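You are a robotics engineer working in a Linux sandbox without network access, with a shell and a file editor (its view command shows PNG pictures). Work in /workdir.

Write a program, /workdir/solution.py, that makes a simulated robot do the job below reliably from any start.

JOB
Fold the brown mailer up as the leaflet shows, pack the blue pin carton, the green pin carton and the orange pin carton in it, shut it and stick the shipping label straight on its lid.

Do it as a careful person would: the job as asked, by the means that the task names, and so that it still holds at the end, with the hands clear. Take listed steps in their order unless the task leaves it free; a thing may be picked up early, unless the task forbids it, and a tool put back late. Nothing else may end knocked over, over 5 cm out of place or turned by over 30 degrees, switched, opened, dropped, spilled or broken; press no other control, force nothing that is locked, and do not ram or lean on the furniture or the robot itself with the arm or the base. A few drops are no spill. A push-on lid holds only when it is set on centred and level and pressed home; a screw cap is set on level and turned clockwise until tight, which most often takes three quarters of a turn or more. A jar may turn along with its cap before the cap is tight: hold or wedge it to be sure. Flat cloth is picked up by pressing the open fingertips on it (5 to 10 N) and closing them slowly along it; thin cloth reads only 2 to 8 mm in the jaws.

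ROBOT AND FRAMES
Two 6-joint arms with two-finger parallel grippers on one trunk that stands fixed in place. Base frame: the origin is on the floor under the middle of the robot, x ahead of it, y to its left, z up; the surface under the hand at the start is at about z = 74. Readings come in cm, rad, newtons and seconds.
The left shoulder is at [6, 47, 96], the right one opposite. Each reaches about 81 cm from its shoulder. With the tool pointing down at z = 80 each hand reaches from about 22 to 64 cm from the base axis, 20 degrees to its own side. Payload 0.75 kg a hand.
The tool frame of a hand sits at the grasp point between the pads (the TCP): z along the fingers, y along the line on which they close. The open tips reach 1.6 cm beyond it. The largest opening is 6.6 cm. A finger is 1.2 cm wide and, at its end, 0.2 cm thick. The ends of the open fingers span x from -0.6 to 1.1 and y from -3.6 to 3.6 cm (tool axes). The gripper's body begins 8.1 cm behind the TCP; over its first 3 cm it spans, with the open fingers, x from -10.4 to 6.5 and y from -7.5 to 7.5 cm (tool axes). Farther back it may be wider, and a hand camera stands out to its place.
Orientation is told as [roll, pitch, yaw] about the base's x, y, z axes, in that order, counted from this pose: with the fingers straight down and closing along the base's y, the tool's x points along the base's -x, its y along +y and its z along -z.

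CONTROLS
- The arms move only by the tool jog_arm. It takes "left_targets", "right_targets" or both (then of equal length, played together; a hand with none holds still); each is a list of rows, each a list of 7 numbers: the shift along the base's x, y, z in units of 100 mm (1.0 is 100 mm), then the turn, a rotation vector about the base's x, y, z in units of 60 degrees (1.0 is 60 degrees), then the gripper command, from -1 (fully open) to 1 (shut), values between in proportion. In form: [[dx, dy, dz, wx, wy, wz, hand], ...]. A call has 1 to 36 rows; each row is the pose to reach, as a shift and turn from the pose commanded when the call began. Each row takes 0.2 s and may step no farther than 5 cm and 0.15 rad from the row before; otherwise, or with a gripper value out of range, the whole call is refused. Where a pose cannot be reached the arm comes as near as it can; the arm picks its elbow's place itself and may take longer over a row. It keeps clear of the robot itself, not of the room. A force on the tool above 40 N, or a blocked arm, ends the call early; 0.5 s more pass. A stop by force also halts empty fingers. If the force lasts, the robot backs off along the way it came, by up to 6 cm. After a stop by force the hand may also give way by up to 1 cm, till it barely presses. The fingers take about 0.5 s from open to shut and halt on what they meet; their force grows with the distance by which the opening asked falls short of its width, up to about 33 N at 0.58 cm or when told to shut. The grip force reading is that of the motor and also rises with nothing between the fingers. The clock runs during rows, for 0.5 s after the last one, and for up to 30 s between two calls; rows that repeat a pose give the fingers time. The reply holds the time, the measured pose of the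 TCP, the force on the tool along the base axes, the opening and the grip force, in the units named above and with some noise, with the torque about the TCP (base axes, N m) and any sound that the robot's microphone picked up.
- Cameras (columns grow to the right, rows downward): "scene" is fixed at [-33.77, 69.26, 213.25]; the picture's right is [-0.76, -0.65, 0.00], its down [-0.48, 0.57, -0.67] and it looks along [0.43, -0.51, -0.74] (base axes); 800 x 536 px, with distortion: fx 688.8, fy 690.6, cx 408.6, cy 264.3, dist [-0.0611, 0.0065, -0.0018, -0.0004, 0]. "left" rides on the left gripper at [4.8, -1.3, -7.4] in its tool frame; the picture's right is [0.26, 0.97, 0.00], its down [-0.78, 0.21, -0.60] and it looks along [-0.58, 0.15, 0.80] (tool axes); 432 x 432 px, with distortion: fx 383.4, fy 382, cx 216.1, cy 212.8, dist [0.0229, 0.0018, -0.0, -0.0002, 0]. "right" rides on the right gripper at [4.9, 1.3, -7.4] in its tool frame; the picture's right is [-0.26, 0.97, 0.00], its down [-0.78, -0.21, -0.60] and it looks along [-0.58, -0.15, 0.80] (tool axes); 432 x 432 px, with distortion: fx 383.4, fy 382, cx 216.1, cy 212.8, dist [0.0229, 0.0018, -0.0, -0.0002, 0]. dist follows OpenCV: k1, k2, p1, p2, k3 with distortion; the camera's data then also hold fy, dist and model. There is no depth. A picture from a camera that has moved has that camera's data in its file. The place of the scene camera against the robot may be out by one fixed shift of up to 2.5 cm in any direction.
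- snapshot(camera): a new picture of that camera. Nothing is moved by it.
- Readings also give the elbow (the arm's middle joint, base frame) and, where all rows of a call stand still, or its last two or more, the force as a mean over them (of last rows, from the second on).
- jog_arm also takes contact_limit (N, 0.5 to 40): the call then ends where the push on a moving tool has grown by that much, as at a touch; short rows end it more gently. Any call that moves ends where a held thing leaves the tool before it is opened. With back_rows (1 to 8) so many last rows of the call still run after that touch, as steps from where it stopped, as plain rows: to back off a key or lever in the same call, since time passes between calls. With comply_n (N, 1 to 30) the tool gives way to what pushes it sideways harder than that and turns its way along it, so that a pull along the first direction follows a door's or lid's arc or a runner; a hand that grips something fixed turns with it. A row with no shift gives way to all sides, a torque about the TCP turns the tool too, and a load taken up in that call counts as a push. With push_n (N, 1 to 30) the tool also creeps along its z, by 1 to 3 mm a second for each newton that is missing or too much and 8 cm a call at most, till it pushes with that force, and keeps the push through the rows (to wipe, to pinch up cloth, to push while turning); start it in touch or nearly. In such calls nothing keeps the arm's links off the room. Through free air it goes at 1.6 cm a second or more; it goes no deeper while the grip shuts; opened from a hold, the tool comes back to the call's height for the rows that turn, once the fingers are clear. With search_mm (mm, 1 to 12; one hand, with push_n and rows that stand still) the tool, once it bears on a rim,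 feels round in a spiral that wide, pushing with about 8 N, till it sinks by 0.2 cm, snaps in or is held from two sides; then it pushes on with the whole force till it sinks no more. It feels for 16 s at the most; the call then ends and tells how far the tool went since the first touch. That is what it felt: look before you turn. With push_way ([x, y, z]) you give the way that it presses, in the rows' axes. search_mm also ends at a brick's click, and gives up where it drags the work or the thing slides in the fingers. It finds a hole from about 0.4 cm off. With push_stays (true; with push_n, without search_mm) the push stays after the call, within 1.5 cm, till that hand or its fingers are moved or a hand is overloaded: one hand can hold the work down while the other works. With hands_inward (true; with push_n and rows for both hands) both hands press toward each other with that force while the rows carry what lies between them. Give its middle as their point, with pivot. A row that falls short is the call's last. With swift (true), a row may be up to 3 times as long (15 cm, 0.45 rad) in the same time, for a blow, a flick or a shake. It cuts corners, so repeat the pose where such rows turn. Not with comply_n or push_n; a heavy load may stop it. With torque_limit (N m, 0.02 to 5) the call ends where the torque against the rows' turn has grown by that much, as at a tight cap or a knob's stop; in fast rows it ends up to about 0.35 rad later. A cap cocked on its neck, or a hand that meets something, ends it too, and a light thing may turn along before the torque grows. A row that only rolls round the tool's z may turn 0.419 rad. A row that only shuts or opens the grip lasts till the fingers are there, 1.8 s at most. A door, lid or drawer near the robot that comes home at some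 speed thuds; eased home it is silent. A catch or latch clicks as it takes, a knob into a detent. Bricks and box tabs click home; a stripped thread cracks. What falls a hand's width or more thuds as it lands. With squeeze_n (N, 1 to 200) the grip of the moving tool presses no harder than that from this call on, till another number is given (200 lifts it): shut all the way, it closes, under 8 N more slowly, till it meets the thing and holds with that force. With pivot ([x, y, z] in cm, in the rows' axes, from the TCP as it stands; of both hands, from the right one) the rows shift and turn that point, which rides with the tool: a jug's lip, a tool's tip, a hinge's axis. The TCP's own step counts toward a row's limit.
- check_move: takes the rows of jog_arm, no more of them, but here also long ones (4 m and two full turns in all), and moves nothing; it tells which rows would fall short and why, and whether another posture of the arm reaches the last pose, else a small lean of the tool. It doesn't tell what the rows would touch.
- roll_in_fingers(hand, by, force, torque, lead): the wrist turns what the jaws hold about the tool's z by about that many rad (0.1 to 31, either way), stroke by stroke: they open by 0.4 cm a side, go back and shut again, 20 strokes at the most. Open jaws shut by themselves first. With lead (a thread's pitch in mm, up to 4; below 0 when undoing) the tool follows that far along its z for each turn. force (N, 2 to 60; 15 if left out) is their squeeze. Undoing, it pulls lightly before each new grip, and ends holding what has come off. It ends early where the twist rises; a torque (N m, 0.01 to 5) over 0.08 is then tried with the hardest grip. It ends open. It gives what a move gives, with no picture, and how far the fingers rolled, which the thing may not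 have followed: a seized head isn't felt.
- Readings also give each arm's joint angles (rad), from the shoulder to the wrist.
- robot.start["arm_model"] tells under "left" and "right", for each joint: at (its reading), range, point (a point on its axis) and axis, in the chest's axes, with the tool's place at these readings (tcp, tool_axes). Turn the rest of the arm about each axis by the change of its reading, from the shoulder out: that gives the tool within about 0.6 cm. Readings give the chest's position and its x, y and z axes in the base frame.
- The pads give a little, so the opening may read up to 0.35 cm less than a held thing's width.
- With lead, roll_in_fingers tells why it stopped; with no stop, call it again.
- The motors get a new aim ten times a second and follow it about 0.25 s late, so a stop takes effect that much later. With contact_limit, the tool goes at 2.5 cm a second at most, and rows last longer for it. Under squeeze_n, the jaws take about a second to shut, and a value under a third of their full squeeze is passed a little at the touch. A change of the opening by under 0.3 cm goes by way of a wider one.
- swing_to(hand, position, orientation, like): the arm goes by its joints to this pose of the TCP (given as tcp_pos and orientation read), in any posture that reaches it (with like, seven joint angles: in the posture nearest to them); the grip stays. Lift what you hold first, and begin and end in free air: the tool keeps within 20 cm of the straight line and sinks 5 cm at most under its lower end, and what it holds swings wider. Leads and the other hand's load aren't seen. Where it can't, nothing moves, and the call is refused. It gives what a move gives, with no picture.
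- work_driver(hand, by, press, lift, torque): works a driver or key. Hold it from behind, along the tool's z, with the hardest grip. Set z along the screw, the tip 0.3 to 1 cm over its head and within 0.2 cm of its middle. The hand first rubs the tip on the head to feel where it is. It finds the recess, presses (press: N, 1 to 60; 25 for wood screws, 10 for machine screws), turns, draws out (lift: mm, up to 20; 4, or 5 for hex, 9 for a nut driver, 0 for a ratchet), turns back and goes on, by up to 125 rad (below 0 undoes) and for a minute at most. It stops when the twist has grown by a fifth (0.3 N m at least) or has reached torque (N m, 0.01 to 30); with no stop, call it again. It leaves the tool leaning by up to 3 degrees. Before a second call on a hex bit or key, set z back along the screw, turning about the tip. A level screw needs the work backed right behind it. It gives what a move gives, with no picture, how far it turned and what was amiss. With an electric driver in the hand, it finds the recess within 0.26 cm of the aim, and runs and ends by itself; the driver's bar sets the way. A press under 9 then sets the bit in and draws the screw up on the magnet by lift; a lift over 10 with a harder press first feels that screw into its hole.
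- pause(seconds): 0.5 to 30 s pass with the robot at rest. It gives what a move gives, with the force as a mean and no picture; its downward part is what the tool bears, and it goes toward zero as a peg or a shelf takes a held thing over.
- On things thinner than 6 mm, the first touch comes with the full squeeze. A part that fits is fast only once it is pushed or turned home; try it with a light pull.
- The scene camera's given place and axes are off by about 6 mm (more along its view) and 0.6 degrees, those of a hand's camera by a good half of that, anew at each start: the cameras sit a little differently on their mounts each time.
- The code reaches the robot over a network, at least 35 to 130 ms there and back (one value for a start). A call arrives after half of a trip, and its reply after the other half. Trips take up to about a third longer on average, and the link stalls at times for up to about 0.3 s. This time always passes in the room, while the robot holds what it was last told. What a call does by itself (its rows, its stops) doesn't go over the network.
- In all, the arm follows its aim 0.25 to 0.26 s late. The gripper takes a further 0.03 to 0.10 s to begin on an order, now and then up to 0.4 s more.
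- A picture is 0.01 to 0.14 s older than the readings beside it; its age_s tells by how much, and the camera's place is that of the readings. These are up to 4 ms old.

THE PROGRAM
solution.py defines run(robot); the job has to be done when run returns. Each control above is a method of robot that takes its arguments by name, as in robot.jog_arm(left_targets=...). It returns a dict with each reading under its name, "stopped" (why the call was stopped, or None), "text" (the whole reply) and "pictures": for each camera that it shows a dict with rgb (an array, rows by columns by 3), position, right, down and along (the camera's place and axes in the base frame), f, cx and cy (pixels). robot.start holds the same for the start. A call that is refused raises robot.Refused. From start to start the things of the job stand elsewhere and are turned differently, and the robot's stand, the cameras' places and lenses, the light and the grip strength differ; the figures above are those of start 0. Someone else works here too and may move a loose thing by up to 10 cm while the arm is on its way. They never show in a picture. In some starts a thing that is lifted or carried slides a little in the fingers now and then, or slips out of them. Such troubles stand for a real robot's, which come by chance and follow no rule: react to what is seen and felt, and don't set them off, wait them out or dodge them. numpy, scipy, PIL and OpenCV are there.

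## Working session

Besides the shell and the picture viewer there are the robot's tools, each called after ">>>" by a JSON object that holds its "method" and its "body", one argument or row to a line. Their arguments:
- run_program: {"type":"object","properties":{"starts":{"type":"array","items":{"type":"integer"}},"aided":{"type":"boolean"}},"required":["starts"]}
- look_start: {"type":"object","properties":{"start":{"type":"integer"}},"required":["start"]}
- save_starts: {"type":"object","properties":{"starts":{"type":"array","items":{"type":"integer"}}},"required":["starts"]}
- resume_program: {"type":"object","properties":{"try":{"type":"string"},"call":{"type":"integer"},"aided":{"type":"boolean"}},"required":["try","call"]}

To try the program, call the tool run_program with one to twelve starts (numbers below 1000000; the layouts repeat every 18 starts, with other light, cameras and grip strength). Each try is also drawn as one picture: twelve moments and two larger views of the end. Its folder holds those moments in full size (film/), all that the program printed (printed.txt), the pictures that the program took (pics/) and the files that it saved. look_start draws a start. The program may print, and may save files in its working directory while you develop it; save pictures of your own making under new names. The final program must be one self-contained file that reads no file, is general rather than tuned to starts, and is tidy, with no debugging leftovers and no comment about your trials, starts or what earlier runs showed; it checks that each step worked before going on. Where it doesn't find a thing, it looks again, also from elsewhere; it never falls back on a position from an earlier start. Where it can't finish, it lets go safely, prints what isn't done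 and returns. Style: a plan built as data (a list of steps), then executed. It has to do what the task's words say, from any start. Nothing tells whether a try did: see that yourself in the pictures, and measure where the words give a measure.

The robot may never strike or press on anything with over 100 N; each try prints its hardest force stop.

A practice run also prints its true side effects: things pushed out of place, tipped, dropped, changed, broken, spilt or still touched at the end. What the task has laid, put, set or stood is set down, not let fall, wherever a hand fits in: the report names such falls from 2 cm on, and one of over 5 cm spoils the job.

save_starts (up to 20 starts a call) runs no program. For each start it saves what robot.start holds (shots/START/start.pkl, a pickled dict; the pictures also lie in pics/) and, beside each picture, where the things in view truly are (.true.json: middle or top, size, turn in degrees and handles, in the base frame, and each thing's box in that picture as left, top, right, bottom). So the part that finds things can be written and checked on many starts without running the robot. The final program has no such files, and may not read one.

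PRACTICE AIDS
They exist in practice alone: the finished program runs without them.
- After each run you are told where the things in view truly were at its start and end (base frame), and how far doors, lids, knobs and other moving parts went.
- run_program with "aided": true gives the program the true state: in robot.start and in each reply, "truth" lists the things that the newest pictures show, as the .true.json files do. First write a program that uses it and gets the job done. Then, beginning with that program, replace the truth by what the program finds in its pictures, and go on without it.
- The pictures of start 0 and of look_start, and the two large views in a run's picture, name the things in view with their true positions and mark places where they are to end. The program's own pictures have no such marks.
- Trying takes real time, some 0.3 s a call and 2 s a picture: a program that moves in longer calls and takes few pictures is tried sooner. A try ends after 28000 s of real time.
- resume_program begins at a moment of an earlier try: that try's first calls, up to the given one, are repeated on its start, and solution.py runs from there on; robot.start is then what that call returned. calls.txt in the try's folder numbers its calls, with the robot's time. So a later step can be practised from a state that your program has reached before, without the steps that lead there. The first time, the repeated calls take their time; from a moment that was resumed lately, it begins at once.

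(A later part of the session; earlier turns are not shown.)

```bash
cd /workdir/dev; sed -n 212,480p job.py
```

```text
        raise Trouble('there is no room for the cartons')
    return moves


def grasp_carton(job, grip):
    arms = job.arms
    arms.go(free=True, left=way(shifted(grip, 4 * UP), ZERO, 5.5))
    arms.settle('left')
    arms.go(step=2, hold=3, left=[grip, way(None, None, 0.0)])
    require_carton(job)


def require_carton(job):
    if not 1.3 < job.arms.opening('left') < 3.4:
        raise Trouble('the carton is not in the hand')


def make_room(job):
    """Moves the cartons that lie where the mailer is to be folded."""
    arms = job.arms
    for _ in range(7):
        moves = plan_parking(job)
        if not moves:
            return
        colour, spot = moves[0]
        was = job.cartons[colour]
        find_carton(job, colour)
        now = job.cartons[colour]
        if gap(was, now)[0] > 2:
            continue
        ways = [(now @ hold, spot @ level(0, 0, 0.1, flip) @ hold) for hold in carton_holds((0, 14, -10, 25, 35)) for flip in (0, 180)]
        ways = [(A, B) for A, B in ways if handy(A) and handy(B) and gap(A, B)[1] < 2.2]
        if not ways:
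            raise Trouble(f'the {colour} carton is out of reach')
        grip, goal = min(ways[:4], key=lambda w: gap(*w)[1])
        grasp_carton(job, grip)
        arms.go(hold=1, left=[way(shifted(grip, 2.6 * UP), 3 * UP), shifted(goal, 2.6 * UP), shifted(goal, UP), way(goal, -2 * UP)])
        require_carton(job)
        job.cartons[colour] = spot
        arms.go(left=[way(None, ZERO, 5.0), way(), shifted(goal, 6 * UP)])
    raise Trouble('the cartons are still in the way')


# ---- Folding the tray ----

def blank_hold(job, hand, goal):
    """A place to press on the flat blank, in its frame, that the hand can follow to the goal."""
    s = SIDE[hand]
    for lean, (u, v), azimuth in itertools.product((20, 32, 42), ((0, 13.5), (9, 13), (-3, 16), (3, 22)), (90, 115, 65, 140)):
        hold = tip([u, s * v, CARD], slant(azimuth, lean, azimuth - 180, s), np.array([1.0, 0, 1.6]))
        if all(roomy(hand, shifted(T @ hold, rise * UP)) for T in (job.tray, goal) for rise in (0, 8)):
            return hold
    raise Trouble('the mailer is out of reach')


def place_blank(job):
    """Slides the flat blank to where both hands can work on it."""
    goal = level(32, job.lane, TABLE)
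    job.look(HANDS, 'blank')
    for _ in range(3):
        if gap(job.tray, goal)[0] < 1.3 and abs(heading(job.tray)) < 4:
            return
        holds = {h: blank_hold(job, h, goal) for h in HANDS}
        press(job, 10, 4.0, **{h: job.tray @ hold for h, hold in holds.items()})
        paths = {h: [between(job.tray, goal, t) @ inv(job.tray) @ job.arms.aim[h] for t in np.linspace(0, 1, 5)] for h in HANDS}
        job.arms.go(step=1.5, angle=0.06, **{h: [way(B, 4 * unit(B[:3, 3] - A[:3, 3]) - 10 * UP) for A, B in zip(p, p[1:])] + [way(None, -10 * UP)]
                                             for h, p in paths.items()})
        job.tray = goal
        lift_off(job, *HANDS)
        job.look(HANDS, 'blank')
    raise Trouble('the mailer has not slid into place')


def squeeze_flaps(job, angle=75, load=10.0):
    """Presses on the edges of both side flaps at once, so that they buckle up at their inner creases."""
    arms, slip = job.arms, {h: np.zeros(3) for h in HANDS}

    def finger(hand, a, back=0.0, up=0.0):
        s = SIDE[hand]
        point = [0.5, s * (18.7 + (7.27 + back) * cos(a)), (7.27 + back) * sin(a) + up] + slip[hand]
        return job.aimed(point, slant(90, 10 + 0.2 * a, 0, s), TIP + [0, s * 3.3, 0])

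    def note_slip(axis):
        for h in HANDS:
            slip[h] += job.tray[:3, :3].T @ (arms.at(h)[:3, 3] - finger(h, 0)[:3, 3]) * axis

    def thrust(hand, a, force):
        return job.toward([0, -SIDE[hand] * force * cos(a), -force * sin(a)])
    arms.go(free=True, **{h: way(finger(h, 0, 1.0, 6), ZERO, 6.6) for h in HANDS})
    arms.go(step=2, **{h: finger(h, 0, 1.0, 0.6) for h in HANDS})
    arms.settle(*HANDS, within=0.2)
    arms.go(step=0.4, **{h: way(finger(h, 0, 1.0), -7 * UP) for h in HANDS})
    note_slip(UP)
    arms.go(step=0.3, **{h: [way(finger(h, 0), thrust(h, 0, load) - 5 * UP), way(None, thrust(h, 0, load) - 2 * UP)] for h in HANDS})
    note_slip(V)
    arms.go(step=1, **{h: [way(finger(h, a), thrust(h, a, load - a / 20) + UP * cos(a)) for a in np.linspace(0, angle, 9)[1:]] for h in HANDS})
    arms.go(step=1.5, **{h: way(finger(h, angle, 1.5), ZERO) for h in HANDS})
    job.look(HANDS, 'blank', {h + ' inner': 32 for h in HANDS})
    for hand in HANDS:
        job.require(hand + ' inner', 15)


def pinch_flaps(job, hands, u, lean):
    """Scoops each raised side flap up with the outer finger and pinches it."""
    def path(hand):
        s = SIDE[hand]
        along, normal = -np.array([0, s * cos(FLAP), sin(FLAP)]), np.array([0, sin(FLAP), -s * cos(FLAP)])
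        R = turn(normal * np.radians(lean)) @ tool(along, normal)
        outside = [job.aimed([u, s * v, z], R, TIP + [0, s * 3.3, 0]) for v, z in ((27.2, 6), (27.0, 1.2))]
        near, grip = (job.tray @ pose([u, s * 18.7, 0.15] - r * along + s * out * normal, R) for r, out in ((5.1, 1.0), (4.8, 0)))
        return [way(outside[0], ZERO, 6.6), outside[1], near, way(grip, None, 2.0), way(None, None, 0.0)]
    job.arms.go(free=True, **{h: path(h)[0] for h in hands})
    job.arms.go(step=2, angle=0.14, hold=2, **{h: path(h)[1:] for h in hands})
    job.require_card(*hands)
    job.folds.update({h + ' inner': FLAP for h in hands})


def drop_flap(job, hand):
    job.arms.go(**{hand: [way(None, ZERO, 3.0), way(None, None, 6.0), job.arms.aim[hand] @ pose([0, 0, -7])]})
    job.folds[hand + ' inner'] = 32


def tilted(tray, angle):
    """The mailer tipped up about the crease of its back wall."""
    R = ry(np.radians(angle))
    return tray @ pose(5.65 * U - R @ (5.65 * U), R)


def start_back(job, angle=55):
    """Rocks the blank over the back wall's crease, so that the table bends it; the right hand keeps hold."""
    arms = job.arms
    pinch_flaps(job, HANDS, 3.7, -3)
    grips = {h: inv(job.tray) @ arms.aim[h] for h in HANDS}

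    def at(hand, a):
        return way(tilted(job.tray, a) @ grips[hand], job.toward([2, 0, -7] if a > 0 else [0, 0, -2]))
    arms.go(step=2, angle=0.1, hold=6, **{h: [at(h, a) for a in np.linspace(0, angle, 6)] for h in HANDS})
    arms.go(step=2, angle=0.13, **{h: [at(h, a) for a in np.linspace(angle, 0, 5)[1:]] for h in HANDS})
    drop_flap(job, 'left')
    job.holder = 'right'
    bear_down(job, 'right', 12)
    job.look(['left'], 'blank', {'back': 24, 'left inner': 32})
    job.require('back', 12)


def behind_back(job, hand, a, r=20.0, v=7.0, off=0.7):
    """The shut fingertips behind the back wall or the lid, r from the wall's crease, when that is bent so far."""
    s = SIDE[hand]
    high = blend(a, {30: (95, 63, -90), 60: (100, 75, -90), 90: (88, 73, -90), 120: (70, 68, -80)})
    R = slant(*blend(r, {5.8: (60, 30, -30), 13: (52, 42, -45), 20: high}), s)
    return job.aimed([5.65 + r * cos(a) + off * sin(a), s * v, 0.15 + r * sin(a) - off * cos(a)], R)


def crease_back(job):
    """Lifts the back wall by the lid and presses it far over, so that it springs back to upright."""
    arms, start = job.arms, min(job.folds['back'] - 2, 70)
    arms.go(free=True, left=way(shifted(behind_back(job, 'left', start, 22.6, 15.5, 5.5), 6 * UP), ZERO, 0.0))
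    arms.go(left=[behind_back(job, 'left', start, 22.6, v, 5.5) for v in (12, 7.3)])
    arms.go(step=3, left=[behind_back(job, 'left', a, 22.6, 7.3) for a in np.linspace(start, 118, 9)])
    arms.go(step=2.5, left=[behind_back(job, 'left', 120, 13, 5), behind_back(job, 'left', 125, 5.8, 2, 0.5)])
    arms.go(step=1, hold=1, left=[way(behind_back(job, 'left', a, 5.8, 2, 0.4), job.toward([-force * sin(a), 0, force * cos(a)]))
                                  for a, force in ((140, 9.5), (155, 14), (161, 14))])
    arms.pause(3.5)
    arms.go(step=2.5, left=[way(behind_back(job, 'left', 125, 5.8, 2), ZERO), behind_back(job, 'left', 112, 13, 5), behind_back(job, 'left', 100),
                            behind_back(job, 'left', 75), behind_back(job, 'left', 75, v=22)])
    job.look(['left'], 'tray', {'back': 86})
    job.require('back', 72)


def wall_grip(tray, hand, a, r=5.0, lean=10.0, v=8.0):
    """The jaws round the front wall, which is bent up so far."""
    s = SIDE[hand]
    normal = np.array([sin(a), 0, cos(a)])
    R = turn(normal * np.radians(-s * lean)) @ tool([cos(a), 0, -sin(a)], s * normal)
    return tray @ pose([-5.65 - r * cos(a), s * v, 0.15 + r * sin(a)], R)


def take_front(job, tilt=47):
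    """The right hand tips the mailer up, the left one takes the front wall and bends it up against the table."""
    arms, flat = job.arms, job.tray
    grip, raised, goal = inv(flat) @ arms.aim['right'], tilted(flat, tilt), level(43.5, job.lane, TABLE)
    arms.go(free=True, left=way(wall_grip(tilted(flat, tilt + 12), 'left', 0, 13), None, 6.0), right=way(None, -2 * UP))
    arms.go(step=2, angle=0.1, right=[tilted(flat, a) @ grip for a in np.linspace(0, tilt, 5)[1:]])
    arms.go(step=2, hold=2, left=[wall_grip(raised, 'left', 0, 10), wall_grip(raised, 'left', 0), way(None, None, 2.0), way(None, None, 0.0)])
    job.require_card('left')
    drop_flap(job, 'right')
    job.holder = 'left'
    path = [wall_grip(tilted(between(flat, goal, t), tilt * k), 'left', a) for t, k, a in ((0.4, 0.75, 20), (0.8, 0.4, 45), (1, 0.1, 75))]
    arms.go(step=2, left=path, right=[way(), way(), shifted(arms.aim['right'], [0, -3, 6])])
    job.tray = goal
    arms.go(step=1, hold=8, left=[way(wall_grip(goal, 'left', 90), -5 * UP), wall_grip(goal, 'left', 104)])
    arms.go(step=1, left=wall_grip(goal, 'left', 90))
    bear_down(job, 'left', 14)
    job.look(['right'], 'tray', {'front': 86, 'right inner': 32})
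    job.require('front', 70)


def upright(job, gain, limit):
    """The turn about its foot, in the mailer's frame, that sets the front wall upright."""
    foot, R = np.array([-5.65, 0, 0.15]), ry(np.radians(np.clip(gain * (87.5 - job.folds['front']), -limit, limit)))
    return pose(foot - R @ foot, R)


def shift_tray(job, x, y, force):
    """The hand that holds the front wall slides the mailer there, and bears down on it with this force."""
    arms, hand = job.arms, job.holder
    goal = level(x, job.lane if y is None else y, TABLE)
    arms.go(step=1.5, **{hand: [way(arms.at(hand), -3 * UP), goal @ upright(job, 1, 6) @ inv(job.tray) @ arms.at(hand)]})
    job.tray = goal
    if force:
        bear_down(job, hand, force)
        job.look([OTHER[hand]])


def release_wall(job):
    arms, hand = job.arms, job.holder
    arms.go(**{hand: [way(None, ZERO), way(None, None, 3.0), way(), arms.aim[hand] @ pose([0, 0, -7])]})
    arms.go(free=True, **{hand: aside(hand)})
    job.holder = None


def take_wall(job, hand):
    arms = job.arms
    job.look([hand])
    grip = wall_grip(job.tray, hand, job.folds['front'] + 2, 5.0, 14, 6.0)
    arms.go(free=True, **{hand: [way(shifted(grip, job.toward([-2, SIDE[hand] * 4, 7])), ZERO, 3.5), shifted(grip, 5.5 * UP)]})
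    arms.go(step=2, hold=2, **{hand: [grip, way(None, None, 0.0)]})
    job.require_card(hand)
    job.holder = hand
    job.look([OTHER[hand]])


# For each bend of an ear: the tool's azimuth, lean and roll, and the fingertip's height and distance from the crease.
EAR_WAYS = {
    'back': {-30: (77, 52, 104, 2.8, 4.4), 10: (86, 50, 106, 3.0, 4.4), 35: (94, 47, 109, 3.1, 4.4), 55: (101, 44, 112, 3.1, 4.3), 75: (103, 38, 123, 3.3, 4.3),
             95: (107, 41, 138, 3.3, 4.3), 115: (107, 51, 198, 3.4, 4.3), 135: (110, 53, 208, 3.2, 4.3), 155: (111, 55, 215, 2.9, 4.2)},
    'front': {-28: (105, 50, 135, 3.6, 4.3), 90: (96, 48, 135, 3.6, 4.3), 155: (80, 54, 135, 3.6, 4.3)}}


def fold_ear(job, hand, wall):
    """Sweeps the ear far in with the shut fingers, so that it springs back to a right angle."""
    arms, s, name = job.arms, SIDE[hand], f'{hand} {wall} ear'

    def finger(a, up=0.0):
        *lean, h, r = blend(a, EAR_WAYS[wall])
        point = [(5.65 + h) * (1 if wall == 'back' else -1), s * (10.49 + r * cos(a) + 0.6 * sin(a)), 0.15 + r * sin(a) - 0.6 * cos(a)]
        return job.aimed(apply(panel_frames({wall: 87})[wall], point) + [0, s * 0.015 * max(-a, 0), up], slant(*lean, s))
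    start = finger(-50 if wall == 'back' else -28)
    outside = shifted(start, job.toward([0, s * 2, 4]))
    arms.go(free=True, **{hand: [way(shifted(outside, job.toward([0, s * 2, 6])), ZERO, 0.0), outside]})
    arms.go(step=2, **{hand: start})
    arms.go(step=1.3, hold=6, **{hand: [finger(a) for a in (-25, -5, 15, 35, 55, 75, 95, 115, 135, 155, 168)]})
    arms.go(step=1.5, **{hand: [finger(135), finger(115), finger(95), finger(72, 0.5)]})
    arms.go(**{hand: shifted(arms.aim[hand], job.toward([-1, s * 6, 7]))})
    job.look([hand], 'tray', {name: 86})
    job.require(name, 65)


def raise_side(job, hand):
    """Lifts the side wall to upright by its flap, which starts its crease, and lets it sink back half way."""
    arms, s = job.arms, SIDE[hand]

    def grip(outer, flap, r, lean=12, width=0.0):
        along, normal = -np.array([0, s * cos(flap), sin(flap)]), np.array([0, sin(flap), -s * cos(flap)])
        hinge = np.array([-3.5, s * (10.82 + 7.31 * cos(outer)), 0.15 + 7.31 * sin(outer)])
        R = turn(normal * np.radians(-lean)) @ tool(along, normal)
        return way(job.aimed(hinge - r * along, R, TIP + [0, s * max(width - 0.3, 0) / 2, 0]), None, width)
    pinch_flaps(job, [hand], -3.0, 0)
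    arms.go(step=1.5, hold=2, **{hand: [grip(25, 64, 3.8, 3), grip(55, 70, 3.9, 5), grip(88, 82, 3.9)]})
```

```bash
cd /workdir/dev; cat kin.py arms.py model.py
```

```text
import itertools
import re
from collections import namedtuple
from functools import cached_property

import numpy as np
import cv2
from scipy.spatial.transform import Rotation as Rot

HANDS = ('left', 'right')
SIDE = {'left': 1.0, 'right': -1.0}
OTHER = {'left': 'right', 'right': 'left'}
TABLE = 74.0
DOWN = np.diag([-1.0, 1.0, -1.0])
LINK_TO_TOOL = np.array([[0.0, 0, 1], [0, 1, 0], [-1, 0, 0]])
Q_LOW = np.array([-3.054, -1.815, 0.035, -3.054, -1.832, -3.054])
Q_HIGH = np.array([3.054, 1.221, 3.106, 3.054, 2.199, 3.054])
UPPER, BEND, FORE, WRIST = np.hypot(6, 30), np.arctan2(6, 30), 30.0, 19.97


def cos(degrees):
    return np.cos(np.radians(degrees))


def sin(degrees):
    return np.sin(np.radians(degrees))


def rx(a):
    c, s = np.cos(a), np.sin(a)
    return np.array([[1, 0, 0], [0, c, -s], [0, s, c]])


def ry(a):
    c, s = np.cos(a), np.sin(a)
    return np.array([[c, 0, s], [0, 1, 0], [-s, 0, c]])


def rz(a):
    c, s = np.cos(a), np.sin(a)
    return np.array([[c, -s, 0], [s, c, 0], [0, 0, 1]])


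def turn(w):
    return cv2.Rodrigues(np.asarray(w, float))[0]


def rotvec(R):
    return Rot.from_matrix(R).as_rotvec()


def unit(v):
    v = np.asarray(v, float)
    return v / np.linalg.norm(v)


def pose(p, R=np.eye(3)):
    T = np.eye(4)
    T[:3, :3], T[:3, 3] = R, p
    return T


def inv(T):
    return pose(-T[:3, :3].T @ T[:3, 3], T[:3, :3].T)


def apply(T, pts):
    return np.asarray(pts, float) @ T[:3, :3].T + T[:3, 3]


def level(x, y, z, yaw=0.0):
    return pose([x, y, z], rz(np.radians(yaw)))


def heading(T):
    return np.degrees(np.arctan2(T[1, 0], T[0, 0]))


def mirror(hand, T):
    """A pose laid out for the left hand, as it is for this hand."""
    M = np.diag([1, SIDE[hand], 1, 1])
    return M @ T @ M


def from_rpy(o):
    return rz(o[2]) @ ry(o[1]) @ rx(o[0]) @ DOWN


def forward(hand, q, links=False):
    s = -SIDE[hand]
    shoulder = np.array([6.0, -47.0 * s, 96.0])
    A = rz(s * q[0])
    elbow = shoulder + A @ ry(q[1] + BEND) @ [0, 0, UPPER]
    B = A @ ry(q[1] + q[2] - np.pi / 2)
    wrist = elbow + B[:, 0] * FORE
    R = B @ rx(s * q[3]) @ ry(q[4]) @ rx(s * q[5]) @ LINK_TO_TOOL
    T = pose(wrist + R[:, 2] * WRIST, R)
    return (T, shoulder, elbow, wrist) if links else T


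def inverse(hand, T):
    s = -SIDE[hand]
    d = T[:3, 3] - T[:3, 2] * WRIST - [6.0, -47.0 * s, 96.0]
    az, r, n = np.arctan2(d[1], d[0]), np.hypot(d[0], d[1]), np.linalg.norm(d)
    c = (UPPER ** 2 + n * n - FORE ** 2) / (2 * UPPER * n)
    if abs(c) > 1:
        return None
    up = np.arctan2(r, d[2]) - np.arccos(c)
    fore = np.arctan2(UPPER * np.cos(up) - d[2], r - UPPER * np.sin(up))
    W = (rz(az) @ ry(fore)).T @ T[:3, :3] @ LINK_TO_TOOL.T
    return np.array([s * az, up - BEND, fore + np.pi / 2 - up + BEND,
                     s * np.arctan2(W[1, 0], -W[2, 0]), np.arccos(np.clip(W[0, 0], -1, 1)),
                     s * np.arctan2(W[0, 1], W[0, 2])])


U, V, UP = np.eye(3)
ZERO = np.zeros(3)
STIFFNESS = np.array([75.0, 265, 227, 70, 108, 15])
PLAY = np.radians([0.3, 0.55, 0.4, 0.17, 0.1, 0.33])
TIP = np.array([0.5, 0, 1.6])
HULL = np.array([(x, s * y, z) for x, y, z in ((0.5, 3.6, 1.6), (2, 7.5, -7), (-2, 7.5, -7), (6.6, 2.5, -7.2), (-10.4, 2.2, -9.6), (-10.4, 2.2, -14.3)) for s in (1, -1)])


class Trouble(Exception):
    """A step cannot go on as planned."""


def jacobian(hand, q):
    T, J = forward(hand, q), np.zeros((6, 6))
    for j in range(6):
        U = forward(hand, q + 1e-5 * np.eye(6)[j])
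        spin = U[:3, :3] @ T[:3, :3].T
        J[:, j] = np.r_[(U[:3, 3] - T[:3, 3]) / 100, spin[2, 1], spin[0, 2], spin[1, 0]] / 1e-5
    return J


def sag(hand, q, J):
    """How far each soft joint has to be aimed beyond q to bear the arm's own weight."""
    T, shoulder, elbow, wrist = forward(hand, q, True)
    centre = T[:3, 3] - T[:3, 2] * 10
    torque = np.array([np.cross(centre - o, 7 * UP) @ J[3:, j] for j, o in enumerate([shoulder, shoulder, elbow] + [wrist] * 3)])
    torque *= [1, 1, 1.4, 1.1, 0.75, 1]
    torque[1] += np.cross(elbow - shoulder, 5.5 * UP) @ J[3:, 1]
    return torque / 100 / [55, 265, 250, 65, 130, 15]


def reachable(hand, T):
    q = inverse(hand, T)
    return q is not None and (q > Q_LOW).all() and (q < Q_HIGH).all()


def roomy(hand, T):
    """Whether the hand takes this pose with ease and clear of the robot's stand."""
    if not reachable(hand, T):
        return False
    q, hull = inverse(hand, T), apply(T, HULL)
    stretch = np.linalg.norm(T[:3, 3] - WRIST * T[:3, 2] - [6, 47 * SIDE[hand], 96])
    return 18 < stretch < 58.5 and 0.3 < q[4] < 2.1 and abs(q[5]) < 2.9 and ((hull[:, 0] > 20.5) | (hull[:, 2] > 84.5)).all()


def joints(hand, T):
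    """The joint angles for this pose, or for one close to it."""
    home = unit([6, 47 * SIDE[hand], 96] - T[:3, 3] + WRIST * T[:3, 2])
    for back in np.arange(0, 3, 0.5):
        q = inverse(hand, shifted(T, back * home))
        if q is not None and (q > Q_LOW - 0.1).all() and (q < Q_HIGH + 0.1).all():
            return np.clip(q, Q_LOW, Q_HIGH)
    raise Trouble(f'the {hand} hand cannot reach {T[:3, 3].round(1)}')


def between(A, B, t):
    return pose(A[:3, 3] + t * (B[:3, 3] - A[:3, 3]), turn(t * rotvec(B[:3, :3] @ A[:3, :3].T)) @ A[:3, :3])


def gap(A, B):
    return np.linalg.norm(A[:3, 3] - B[:3, 3]), np.linalg.norm(rotvec(B[:3, :3] @ A[:3, :3].T))


def tool(along, closing):
    z = unit(along)
    y = unit(np.asarray(closing, float) - z * np.dot(closing, z))
    return np.c_[np.cross(y, z), y, z]


def slant(azimuth, lean, roll, side=1.0):
    """Tool axes: rolled about the vertical, then with the wrist leaning toward the azimuth; mirrored for side -1."""
    return turn(np.radians(lean) * np.array([-sin(side * azimuth), cos(side * azimuth), 0])) @ rz(np.radians(side * roll)) @ DOWN


def tip(point, R, spot=TIP):
    """The tool pose with orientation R that brings this spot of the fingers to the point."""
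    return pose(np.asarray(point, float) - R @ spot, R)


def shifted(T, by):
    return pose(T[:3, 3] + by, T[:3, :3])


def way(pose=None, push=None, width=None):
    """A waypoint: tool pose, force to exert there and opening of the jaws; None keeps what was."""
    return pose, push, width


class Arms:
    """Drives both soft arms along waypoints, making up for sag, joint friction and the forces they are to exert."""

    def __init__(self, robot):
        self.robot, self.carrying, self.options = robot, False, {}
        self.offset = {h: np.zeros(6) for h in HANDS}
        self.bias = {h: np.zeros(6) for h in HANDS}
        self.read(robot.start)
        self.aim = {h: self.at(h) for h in HANDS}
        self.push = {h: ZERO for h in HANDS}
        self.width = {h: min(self.opening(h), 6.6) for h in HANDS}
        self.command = {h: pose(forward(h, q + sag(h, q, jacobian(h, q)))[:3, 3], DOWN) for h, q in self.q.items()}

    def read(self, reply):
        self.reply = reply
        self.raw = {h: pose(reply[h + '_tcp_pos'], from_rpy(reply[h + '_orientation'])) for h in HANDS}
        self.q = {h: inverse(h, self.raw[h]) for h in HANDS}

    def at(self, hand):
        return forward(hand, self.q[hand] + self.offset[hand])

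    def opening(self, hand):
        return self.reply[hand + '_grip_width']

    def force(self, hand):
        return np.array(self.reply[hand + '_ft_force'])

    def pause(self, seconds):
        self.read(self.robot.pause(seconds=seconds))

    def go(self, step=3.5, angle=0.12, hold=0, free=False, **paths):
        """Plays the hands' waypoints together, at most step cm and angle rad a row; free moves go swiftly by the joints."""
        if free:
            step, angle = 6.0, 0.24
            self.bias.update({h: np.zeros(6) for h in paths})
        paths = {h: [way(w) if isinstance(w, np.ndarray) else w for w in (p if isinstance(p, list) else [p])] for h, p in paths.items()}
        now = {h: (self.aim[h], self.push[h], self.width[h]) for h in HANDS}
        rows = {h: [] for h in HANDS}
        for i in range(max(map(len, paths.values()))):
            goal = {h: tuple(a if b is None else np.asarray(b, float) for a, b in zip(now[h], (paths.get(h, [])[i:] or [way()])[0])) for h in HANDS}
            track = {h: self.track(h, now[h][0], goal[h][0], free) for h in HANDS}
            pace = [np.max([gap(track[h](t), track[h](t + 0.25)) for t in (0, 0.25, 0.5, 0.75)], 0) * 4 / [step, angle] for h in HANDS]
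            count = int(max(np.max(pace), *(np.linalg.norm(goal[h][1] - now[h][1]) / 6 for h in HANDS)) - 1e-6) + 1
            for h in HANDS:
                (_, f0, w0), (_, f1, w1) = now[h], goal[h]
                rows[h] += [(track[h](t), f0 + t * (f1 - f0), w0 + t * (w1 - w0)) for t in np.arange(1, count + 1) / count]
            now = goal
        commands = {h: self.commands(h, rows[h] + rows[h][-1:] * hold, h in paths) for h in HANDS}
        for h in HANDS:
            self.aim[h], self.push[h], self.width[h] = now[h]
        for first in range(0, len(commands['left']), 36):
            self.send({h: commands[h][first:first + 36] for h in HANDS}, free)

    @staticmethod
    def track(hand, A, B, by_joints):
        if not by_joints:
            return lambda t: between(A, B, t)
        qa, qb = joints(hand, A), joints(hand, B)

        def at(t):
            return pose(A[:3, 3] + t * (B[:3, 3] - A[:3, 3]), forward(hand, qa + t * (qb - qa))[:3, :3])
        return at

    def commands(self, hand, rows, moving):
        last_q, last_push, play, out = self.q[hand] + self.offset[hand], self.push[hand], np.zeros(6), []
        for T, push, width in rows:
            q = joints(hand, T)
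            J = jacobian(hand, q)
            if moving:
                play = np.clip(play + 3 * (q - last_q) + J[:3].T @ (push - last_push) / STIFFNESS, -PLAY, PLAY)
            last_q, last_push = q, push
            lead = play + sag(hand, q, J) + self.bias[hand] + J[:3].T @ push / STIFFNESS
            out.append((forward(hand, q - self.offset[hand] + lead), float(np.clip(1 - width / 3.3, -1, 1))))
        return out

    def send(self, commands, swift, tries=3):
        targets = {}
        for h, rows in commands.items():
            start = self.command[h]
            targets[h + '_targets'] = [[*map(float, (T[:3, 3] - start[:3, 3]) / 10), *map(float, rotvec(T[:3, :3] @ start[:3, :3].T) / np.radians(60)), grip]
                                       for T, grip in rows]
        self.read(self.robot.jog_arm(**targets, swift=swift, **self.options))
        self.options = {}
        self.command = {h: rows[-1][0] for h, rows in commands.items()}
        stop = self.reply['stopped']
        if stop:
            self.command = {h: self.holding(h) for h in HANDS}
            if 'left the tool' in stop and not self.carrying and tries:
                row = int(re.search(r'row (\d+)', stop + ' row 1').group(1))
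                return self.send({h: rows[min(row, len(rows)) - 1:] for h, rows in commands.items()}, True, tries - 1)
            for h in HANDS:
                self.aim[h], self.push[h] = self.at(h), ZERO
            raise Trouble(f'the arms were stopped: {stop}')

    def holding(self, hand):
        """The command under which the arm stays where it is read, with the force that is read."""
        q = self.q[hand]
        J = jacobian(hand, q)
        return forward(hand, q + sag(hand, q, J) - J.T @ np.r_[self.force(hand), self.reply[hand + '_ft_torque']] / STIFFNESS)

    def settle(self, *hands, within=0.25):
        """Corrects what is left between aim and reading while the hands hang free."""
        off = [h for h in hands if gap(self.at(h), self.aim[h])[0] > within]
        for h in off:
            self.bias[h] = self.bias[h] + 0.75 * (inverse(h, self.aim[h]) - self.offset[h] - self.q[h])
        if off:
            self.go(**{h: self.aim[h] for h in off})


def mirrored(half):
    return half + [(u, -v) for u, v in half[::-1]]


def mailer_panels():
    """Name -> (parent, point on the crease, crease axis, outline) in the flat blank: u toward the lid, v to the left."""
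    panels = {
        'base': (None, (0, 0), (0, 1), mirrored([(-5.65, 10.82), (5.65, 10.82)])),
        'front': ('base', (-5.65, 0), (0, 1), mirrored([(-12.95, 10.52), (-5.65, 10.52)])),
        'back': ('base', (5.65, 0), (0, -1), mirrored([(5.65, 10.52), (12.96, 10.52)])),
        'lid': ('back', (12.96, 0), (0, -1), mirrored([(12.96, 9.65), (23.88, 9.65)])),
        'tuck': ('lid', (23.88, 0), (0, -1), mirrored([(23.88, 9.17), (28.2, 9.17), (29.3, 8.88), (30.1, 8.07), (30.4, 6.97)]))}
    ear = [(5.98, 10.49), (5.98, 15.35), (6.35, 15.73), (11.15, 15.73), (12.55, 13.4), (12.75, 10.49)]
    wing = [(13.25, 9.7), (13.65, 11.15), (14.3, 12.5), (15.2, 13.7), (16.45, 14.85), (18.05, 16.05), (20.95, 16.05), (23.1, 9.7)]
    for hand, s in SIDE.items():
        for name, parent, v0, outline in (
                ('front ear', 'front', 10.49, [(-u, v) for u, v in ear[::-1]]), ('back ear', 'back', 10.49, ear), ('wing', 'lid', 9.7, wing),
                ('outer', 'base', 10.82, [(-5.82, 10.82), (-5.82, 18.13), (5.82, 18.13), (5.82, 10.82)]),
                ('top', hand + ' outer', 18.13, [(-5.4, 18.13), (-5.4, 18.82), (5.4, 18.82), (5.4, 18.13)]),
                ('inner', hand + ' top', 18.82, [(-5.37, 18.82), (-5.12, 25.97), (5.12, 25.97), (5.37, 18.82)])):
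            panels[hand + ' ' + name] = (parent, (0, s * v0), (s, 0), [(u, s * v) for u, v in outline][::int(s)])
    return panels


PANELS = mailer_panels()
CARD = 0.3


def panel_frames(folds):
    """For each panel, the motion from the flat blank to its place when the creases stand at these angles (degrees)."""
    frames = {}
    for name, (parent, point, axis, _) in PANELS.items():
        R, p = turn(np.radians(folds.get(name, 0.0)) * np.r_[axis, 0.0]), np.r_[point, CARD / 2]
        frames[name] = frames.get(parent, np.eye(4)) @ pose(p - R @ p, R)
    return frames
```

```bash
cd /workdir/dev; cat see.py
```

```text
def ramp(x, low, high):
    return np.clip((x - low) / (high - low), 0, 1)


def sample(image, xy):
    xy = xy.astype(np.float32)
    return cv2.remap(image, xy[..., 0], xy[..., 1], cv2.INTER_LINEAR, borderMode=cv2.BORDER_CONSTANT)


class Camera:
    """A hand's camera, with what has been learnt about its mount, its colours and the zero points of its arm's joints."""

    def __init__(self, hand, start):
        self.hand, self.lens = hand, start['pictures'][hand]
        self.mount = inv(pose(start[hand + '_tcp_pos'], from_rpy(start[hand + '_orientation']))) @ self.told(self.lens)
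        self.error, self.gain, self.open_view = np.zeros(12), np.ones(3, np.float32), 1.0

    @staticmethod
    def told(data):
        return pose(data['position'], Rot.from_matrix(np.c_[data['right'], data['down'], data['along']]).as_matrix())

    def balance(self, pictures):
        """Takes out the colour cast, going by the table top, and learns where the open fingers hide the view."""
        pixels = np.concatenate([p.rgb[::4, ::4].reshape(-1, 3) for p in pictures]).astype(np.float32)
        red, green, blue = pixels.T
        table = pixels[(green > 55) & (red < 0.8 * green) & (np.abs(blue / (green + 1) - 0.97) < 0.17)]
        if len(table) > 500:
            self.gain = (np.array([101, 142, 143]) / np.median(table, 0)).astype(np.float32)
        bright = np.mean([cv2.blur(p.rgb[..., 1], (3, 3)) * self.gain[1] > 75 for p in pictures], 0) > 0.3
        self.open_view = cv2.erode(bright.astype(np.float32), np.ones((5, 5)))


class Picture:
    def __init__(self, camera, data):
        self.camera, self.rgb, self.play = camera, data['rgb'], np.zeros(6)
        self.q = inverse(camera.hand, camera.told(data) @ inv(camera.mount))
        self.place()

    def place(self):
        camera = self.camera
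        self.tool = forward(camera.hand, self.q + camera.error[:6] + self.play)
        self.pose = self.tool @ camera.mount @ pose(camera.error[6:9], turn(camera.error[9:]))

    @cached_property
    def kinds(self):
        """Per pixel, from 0 to 1, how much it looks like each kind of surface; shade is its log brightness."""
        smooth = cv2.GaussianBlur(self.rgb.astype(np.float32), (0, 0), 0.8) * self.camera.gain
        red, green, blue = np.moveaxis(np.log(smooth + 6), -1, 0)
        warm, cool, lit = red - green, blue - green, ramp(np.maximum(red, np.maximum(green, blue)), 3.8, 4.15)
        kinds = {'orange': ramp(warm, 0.32, 0.45) * lit,
                 'blue': ramp(cool, 0.16, 0.3) * lit,
                 'green': ramp(cool, -0.1, -0.2) * ramp(warm, -0.12, -0.28) * lit,
                 'card': ramp(warm - cool, 0.06, 0.28) * ramp(warm, 0.45, 0.32) * ramp(warm, -0.12, 0) * lit,
                 'table': ramp(warm, -0.1, -0.24) * ramp(np.abs(cool), 0.2, 0.1) * ramp(green, 3.6, 4.0),
                 'white': ramp(np.hypot(warm, cool), 0.22, 0.12) * ramp(green, 4.6, 5.0)}
        kinds['lit'] = np.maximum(ramp(green, 4.4, 4.7), np.minimum(sum(kinds.values()), 1))
        return {'shade': green, 'seen': np.ones_like(green) * self.camera.open_view, **{k: v * self.camera.open_view for k, v in kinds.items()}}

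    @cached_property
    def card_layers(self):
        """Card, plainly something else (the dark arms are neither), and shade."""
        return np.dstack([self.kinds['card'], np.maximum(self.kinds['lit'] - self.kinds['card'], 0), self.kinds['shade']])

    def project(self, points):
        lens, local = self.camera.lens, apply(inv(self.pose), points)
        x, y = np.moveaxis(np.clip(local[..., :2] / np.maximum(local[..., 2:], 1e-3), -2, 2), -1, 0)
        k1, k2, p1, p2, k3 = lens['dist']
        r = x * x + y * y
        d = 1 + r * (k1 + r * (k2 + r * k3))
        return np.stack([lens['f'] * (x * d + 2 * p1 * x * y + p2 * (r + 2 * x * x)) + lens['cx'],
                         lens['fy'] * (y * d + p1 * (r + 2 * y * y) + 2 * p2 * x * y) + lens['cy']], -1)

    def normals(self, points, along, outward):
        """The outward normals, in the picture, of edges that run through the points."""
        pixels = self.project(points)
        tangent = self.project(points + 0.1 * along) - pixels
        normals = np.c_[tangent[:, 1], -tangent[:, 0]] / np.linalg.norm(tangent, axis=1)[:, None]
        return normals * np.sign((normals * (self.project(points + 0.1 * outward) - pixels)).sum(1))[:, None]

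    def slope(self, points, normals):
        """How many pixels each point's image moves along its normal for each cm that the point moves."""
        local = apply(inv(self.pose), points)
        inward = -(normals * local[:, :2]).sum(1) / local[:, 2]
        return self.camera.lens['f'] / local[:, 2:] * np.c_[normals, inward] @ self.pose[:3, :3].T

    def twists(self):
        """The motions of the camera for each of its errors, as rows of spin and of speed at the origin."""
        J = jacobian(self.camera.hand, self.q + self.camera.error[:6])
        axes, eye = self.pose[:3, :3].T, self.pose[:3, 3]
        return np.r_[np.c_[J[3:].T, 100 * J[:3].T + np.cross(self.tool[:3, 3], J[3:].T)], np.c_[0 * axes, axes], np.c_[axes, np.cross(eye, axes)]]


def outline_samples(spacing=0.6):
    """Points along the panels' edges in the flat blank, with their outward normals and their panels' numbers."""
    rows = []
    for number, (_, _, _, outline) in enumerate(PANELS.values()):
        corners = np.array(outline)
        for a, b in zip(corners, np.roll(corners, -1, 0)):
            length = np.linalg.norm(b - a)
            normal = np.array([b[1] - a[1], a[0] - b[0]]) / length
            normal *= np.sign(normal @ (a - corners.mean(0)))
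            count = int(length / spacing)
            rows += [[*(a + (b - a) * (i + 0.5) / count), CARD / 2, *normal, 0, number] for i in range(count if length > 1 else 0)]
    rows = np.array(rows)
    return rows[:, :3], rows[:, 3:6], rows[:, 6].astype(int)


def half_planes(outline):
    corners = np.array(outline)
    sides = np.roll(corners, -1, 0) - corners
    normals = np.c_[sides[:, 1], -sides[:, 0]] / np.linalg.norm(sides, axis=1)[:, None]
    normals *= np.sign((normals * (corners - corners.mean(0))).sum(1))[:, None]
    return normals, (normals * corners).sum(1)


EDGE, OUTWARD, OWNER = outline_samples()
BOUNDS = [half_planes(panel[3]) for panel in PANELS.values()]
NAMES = list(PANELS)


def lineage(name):
    return [] if name is None else [name] + lineage(PANELS[name][0])


CARRIES = np.array([[crease in lineage(name) for crease in NAMES] for name in NAMES], float)


def first_hit(frames, eye, points, margin=0.0):
    """For the rays from the eye through the points: the nearest panel met (or -1) and how far beyond the point."""
    rays = points - eye
    nearest, panel = np.full(len(points), np.inf), np.full(len(points), -1)
    for number, (frame, (normals, limits)) in enumerate(zip(frames, BOUNDS)):
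        start, along = apply(inv(frame), eye), rays @ frame[:3, :3]
        t = (CARD / 2 - start[2]) / (along[:, 2] + 1e-12)
        hit = (t > 0) & (t < nearest) & ((start[:2] + t[:, None] * along[:, :2]) @ normals.T < limits + margin).all(1)
        nearest[hit], panel[hit] = t[hit], number
    return panel, (nearest - 1) * np.linalg.norm(rays, axis=1)


def find_steps(layers, pixels, normals, reach, rim):
    """Seeks each edge along its normal: on the rim the first layer gives way to the second, within it the shade changes."""
    half, pitch = 4, max(reach / 14, 0.6)
    steps = pitch * np.arange(-int(reach / pitch) - half, int(reach / pitch) + half + 1)
    profile = sample(layers, pixels[:, None] + steps[:, None] * normals[:, None])
    sums = np.cumsum(np.pad(profile, ((0, 0), (1, 0), (0, 0))), 1)
    means = (sums[:, half:] - sums[:, :-half]) / half
    inside, outside, shifts = means[:, :-half - 1], means[:, half + 1:], steps[half:-half]
    beyond = np.maximum(outside[..., 1], np.pad(outside[:, 3:, 1], ((0, 0), (0, 3)), 'edge'))
    shade = np.abs(inside[..., 2] - outside[..., 2]) * np.minimum(inside[..., 0], outside[..., 0])
    strength = np.where(rim[:, None], np.maximum(inside[..., 0] - outside[..., 0], 0) * beyond, np.tanh(shade / 0.25))
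    best = np.argmax(strength * (1 - 0.35 * (shifts / reach) ** 2), 1)
    near = strength ** 4 * (np.abs(shifts - shifts[best][:, None]) < 2.5 * pitch) + 1e-12
    clear = (profile[:, len(steps) // 2 - 6:len(steps) // 2 + 7, :2].sum(-1) > 0.5).mean(1) > 0.7
    return near @ shifts / near.sum(1), strength[np.arange(len(best)), best], clear


def edge_terms(picture, frames, reach, inner):
    """The model's edges that the picture can show: their points, panels, image normals, misfits (pixels) and weights."""
    eye, owners = picture.pose[:3, 3], frames[OWNER]
    points = np.einsum('nij,nj->ni', owners[:, :3, :3], EDGE) + owners[:, :3, 3]
    outward, face = np.einsum('nij,nj->ni', owners[:, :3, :3], OUTWARD), owners[:, :3, 2]
    across = np.cross(np.cross(outward, face), points - eye)
    across *= (np.sign((across * outward).sum(1)) / np.linalg.norm(across, axis=1))[:, None]
    shown = points + CARD / 2 * np.sign((across * face).sum(1))[:, None] * face
    pixels = picture.project(shown)
    keep = ((pixels > 4) & (pixels < 427)).all(1) & (first_hit(frames, eye, points, 0.1)[1] > -0.7) & ((across * outward).sum(1) > 0.1)
    behind = first_hit(frames, eye, points + 0.5 * across)[0]
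    rim = behind < 0
    keep &= rim | inner & (np.abs((frames[behind, :3, 2] * face).sum(1)) < 0.93)
    if not keep.any():
        return None
    shown, pixels, rim = shown[keep], pixels[keep], rim[keep]
    normals = picture.normals(shown, np.cross(outward, face)[keep], across[keep])
    misfit, strength, clear = find_steps(picture.card_layers, pixels, normals, reach, rim)
    return shown, OWNER[keep], normals, misfit, ramp(strength, 0.25, 0.6) * np.where(rim, 1, 0.5), clear & rim


def mismatch(picture, frames):
    """The pixels on which the model's silhouette and the picture disagree, and those on which they agree about card."""
    shape = np.zeros(picture.rgb.shape[:2], np.float32)
    for frame, (_, _, _, outline) in zip(frames, PANELS.values()):
        cv2.fillConvexPoly(shape, np.round(picture.project(apply(frame, np.c_[outline, np.full(len(outline), CARD / 2)]))).astype(np.int32), 1)
    card, kernel = picture.kinds['card'], np.ones((5, 5))
    return (cv2.erode(shape, kernel) * picture.kinds['table'] + (1 - cv2.dilate(shape, kernel)) * card).sum(), (shape * card).sum()


Fit = namedtuple('Fit', 'tray folds spread matched share flaw')


def fit_mailer(pictures, tray, folds, loose, reaches=(24, 16, 10, 6, 4, 3), leeway=2.0, calibrate=False):
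    """Fits the mailer's pose and creases to the pictures; loose gives the doubt in each crease (degrees).

    With calibrate, the errors of the arms and cameras are fitted along with it."""
    angles = np.radians([folds.get(name, 0.0) for name in NAMES])
    doubt = np.r_[leeway, leeway, 0.08, 0.004, 0.004, leeway / 20, np.radians([loose.get(name, 1.0) if name != 'base' else 1e-3 for name in NAMES])]
    size = len(doubt)
    doubt = np.r_[doubt, np.tile(CAMERA_DOUBT if calibrate else np.full(12, 1e-6), 2), np.tile(PLAY_DOUBT, len(pictures))]
    cameras = {p.camera.hand: p.camera for p in pictures}
    state, start = np.zeros(len(doubt)), tray
    errors = {hand: slice(size + 12 * i, size + 12 * i + 12) for i, hand in enumerate(HANDS)}
    plays = [slice(size + 24 + 6 * i, size + 30 + 6 * i) for i in range(len(pictures))]
    for hand, camera in cameras.items():
        state[errors[hand]] = camera.error * calibrate
    for reach in (*reaches, None):
        tray = pose(start[:3, 3] + state[:3], turn(state[3:6]) @ start[:3, :3])
        folds = dict(zip(NAMES, np.degrees(angles + state[6:size])))
        for hand, camera in cameras.items():
            camera.error = state[errors[hand]].copy() if calibrate else camera.error
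        for picture, play in zip(pictures, plays):
            picture.play = state[play].copy()
            picture.place()
        frames = tray @ np.array(list(panel_frames(folds).values()))
        if reach is None:
            spread = dict(zip(('x', 'y', 'z', 'roll', 'pitch', 'yaw', *NAMES), np.sqrt(np.diag(np.linalg.inv(H))) * np.r_[1, 1, 1, np.full(len(state) - 3, 57.3)]))
            wrong, right = np.sum([mismatch(p, frames) for p in pictures], 0)
            return Fit(tray, folds, spread, matched, matched / max(open_to_view, 1), wrong / (right + 1))
        spins = np.r_[np.zeros((3, 3)), np.eye(3), [F[:3, :3] @ np.r_[p[2], 0] for F, p in zip(frames, PANELS.values())]]
        pivots = np.r_[[tray[:3, 3]] * 6, [apply(F, [*p[1], CARD / 2]) for F, p in zip(frames, PANELS.values())]]
        twists = np.c_[spins, np.cross(pivots, spins) + np.eye(size, 3)]
        blocks, matched, open_to_view = [], 0, 0
        for picture, play in zip(pictures, plays):
            terms = edge_terms(picture, frames, reach, reach < 12)
            if terms is None:
                continue
            points, owners, normals, misfit, weight, clear = terms
            slope = picture.slope(points, normals)
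            wrench = np.c_[np.cross(points, slope), slope]
            J = np.zeros((len(points), len(state)))
            J[:, :size] = wrench @ twists.T * np.c_[np.ones((len(points), 6)), CARRIES[owners]]
            J[:, errors[picture.camera.hand]] = -wrench @ picture.twists().T
            J[:, play] = J[:, errors[picture.camera.hand]][:, :6]
            blocks.append((J, misfit, weight))
            matched, open_to_view = matched + (clear & (weight > 0.5) & (np.abs(misfit) < 2.5)).sum(), open_to_view + clear.sum()
        J, misfit, weight = map(np.concatenate, zip(*blocks)) if blocks else (np.zeros((1, len(state))), np.zeros(1), np.zeros(1))
        change, scale = np.zeros(len(state)), max(reach / 4, 1.2)
        for widen in (2.5, 1.5, 1, 1):
            w = weight / (1 + ((misfit - J @ change) / (widen * scale)) ** 2) ** 2 / (2.5 * scale) ** 2
            H = J.T @ (J * w[:, None]) + np.diag(doubt ** -2.0)
            change = np.linalg.solve(H, J.T @ (w * misfit) - state / doubt ** 2)
        state += change


CAMERA_DOUBT = np.r_[np.radians([1.5, 0.9, 0.9, 3.0, 1.5, 3.0]), [0.2] * 3, [0.005] * 3]
PLAY_DOUBT = np.radians([0.15, 0.15, 0.15, 0.3, 0.3, 0.3])


def mosaic(pictures, corner, shape, pitch, height, layer):
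    """The pictures' layers laid out on a level plane, rows along x and columns along y: one array for each picture."""
    x, y = np.meshgrid(corner[0] + pitch * np.arange(shape[0]), corner[1] + pitch * np.arange(shape[1]), indexing='ij')
    return [sample(layer(p), p.project(np.dstack([x, y, np.full(shape, height)]))) for p in pictures]


def search_mailer(pictures, folds, middle, span, yaws):
    """The pose, within span of the middle, at which the mailer's outline best covers the card in the pictures."""
    pitch, half = 0.7, 50
    size = 2 * (half + int(span / pitch)) + 1
    corner = np.asarray(middle[:2]) - pitch * (size // 2)
    views = mosaic(pictures, corner, (size, size), pitch, TABLE + CARD, lambda p: p.card_layers[..., 0] - p.card_layers[..., 1])
    frames, best = panel_frames(folds), []
    for yaw in yaws:
        total = 0
        for picture, seen in zip(pictures, views):
            shape, eye = np.zeros((2 * half + 1,) * 2, np.float32), picture.pose[:3, 3] - [*middle[:2], TABLE]
            for name, frame in frames.items():
                corners = apply(frame, np.c_[PANELS[name][3], np.zeros(len(PANELS[name][3]))]) @ rz(np.radians(yaw)).T
                cast = eye[:2] + (corners[:, :2] - eye[:2]) * eye[2] / np.maximum(eye[2] - corners[:, 2:], 1)
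                cv2.fillConvexPoly(shape, np.round(cast[:, ::-1] / pitch + half).astype(np.int32), 1)
            total = total + cv2.matchTemplate(seen, shape, cv2.TM_CCORR)
        best.append((total.max(), yaw, *np.unravel_index(total.argmax(), total.shape)))
    _, yaw, i, j = max(best)
    return pose([*(corner + pitch * (half + np.array([i, j]))), TABLE], rz(np.radians(yaw)))


def block_layers(picture, name):
    """Where the picture shows this carton or the label, and where plainly something else."""
    kinds = picture.kinds
    own = kinds['white'] if name == 'label' else np.minimum(kinds[name] + kinds['white'], 1)
    return np.dstack([own, np.maximum(kinds['seen' if name == 'label' else 'lit'] - own, 0), 0 * own])


def search_block(pictures, name, size, middle, span):
    """The likeliest poses of a carton or the label, within span of the middle, best first."""
    pitch, half = 0.5, 22
    count = 2 * (half + int(span / pitch)) + 1
    corner = np.asarray(middle[:2]) - pitch * (count // 2)

    def evidence(p):
        own, other, _ = np.moveaxis(block_layers(p, name), -1, 0)
        return np.dstack([own - other - (0 if name == 'label' else 0.5 * p.kinds['white']), own + other])
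    total = sum(mosaic(pictures, corner, (count, count), pitch, middle[2] + size[2] / 4, evidence))
    seen, yaws, scores = (total[..., 0] / (total[..., 1] + 0.4)).astype(np.float32), range(-90, 90, 6), []
    x, y = pitch * np.mgrid[-half:half + 1, -half:half + 1]
    for yaw in yaws:
        beyond = np.maximum(np.abs(x * cos(yaw) + y * sin(yaw)) - size[0] / 2, np.abs(y * cos(yaw) - x * sin(yaw)) - size[1] / 2)
        inside, ring = beyond < 0, (beyond > 0.5) & (beyond < 1.6)
        scores.append(cv2.matchTemplate(seen, (inside / inside.sum() - 0.6 * ring / ring.sum()).astype(np.float32), cv2.TM_CCORR))
    scores = np.array(scores)
    for _ in range(3):
        k, i, j = np.unravel_index(scores.argmax(), scores.shape)
        yield level(*(corner + pitch * (half + np.array([i, j]))), middle[2], yaws[k])
        scores[:, max(i - 6, 0):i + 7, max(j - 6, 0):j + 7] = -2


def fit_block(pictures, name, size, T, reaches=(14, 10, 6, 4, 3)):
    """Fits a level block's outline to the pictures; gives its pose and the share of its outline that was found."""
    half = np.array(size) / 2
    sides = [(n, t) for n in np.array([[1.0, 0, 0], [0, 1, 0], [-1, 0, 0], [0, -1, 0]]) for t in np.linspace(-0.9, 0.9, 14)]
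    outward = np.array([n for n, _ in sides])
    edge = np.array([n + t * np.cross(UP, n) for n, t in sides]) * half
    layers, found = [block_layers(p, name) for p in pictures], np.zeros(len(edge), bool)
    for reach in reaches:
        rows, found[:] = [], False
        for picture, layer in zip(pictures, layers):
            points, out = apply(T, edge), outward @ T[:3, :3].T
            points[:, 2] -= half[2] * np.sign(((picture.pose[:3, 3] - points) * out).sum(1))
            normals = picture.normals(points, np.cross(UP, out), out)
            misfit, strength, _ = find_steps(layer, picture.project(points), normals, reach, np.ones(len(points), bool))
            slope = picture.slope(points, normals)
            rows.append(np.c_[slope[:, :2], np.cross(points - T[:3, 3], slope)[:, 2], misfit, ramp(strength, 0.25, 0.6)])
            found |= (strength > 0.4) & (np.abs(misfit) < 2.6)
        rows, change = np.concatenate(rows), np.zeros(3)
        for widen in (3, 2, 1):
            w = rows[:, 4] / (1 + ((rows[:, 3] - rows[:, :3] @ change) / (widen * max(reach / 4, 1.5))) ** 2) ** 2
            change = np.linalg.solve(rows[:, :3].T @ (rows[:, :3] * w[:, None]) + np.diag([20, 20, 2000]), rows[:, :3].T @ (w * rows[:, 3]))
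        T = pose(T[:3, 3] + [*change[:2], 0], rz(change[2]) @ T[:3, :3])
    return T, found.mean()


def find_block(pictures, name, size, middle, span):
    """The pose of a carton (by its colour) or of the label, if the pictures show it near the middle."""
    inner = np.moveaxis(np.mgrid[-0.45:0.45:20j, -0.4:0.4:6j, 0.5:0.5:1j], 0, -1)[:, :, 0] * size
    for guess in search_block(pictures, name, size, middle, span):
        T, share = fit_block(pictures, name, size, guess)
        own, seen = (sum(sample(p.kinds[k], p.project(apply(T, inner))).mean() for p in pictures) for k in ('white' if name == 'label' else name, 'seen'))
        if share > 0.55 and own > 0.25 * seen:
            return T
    return None
```

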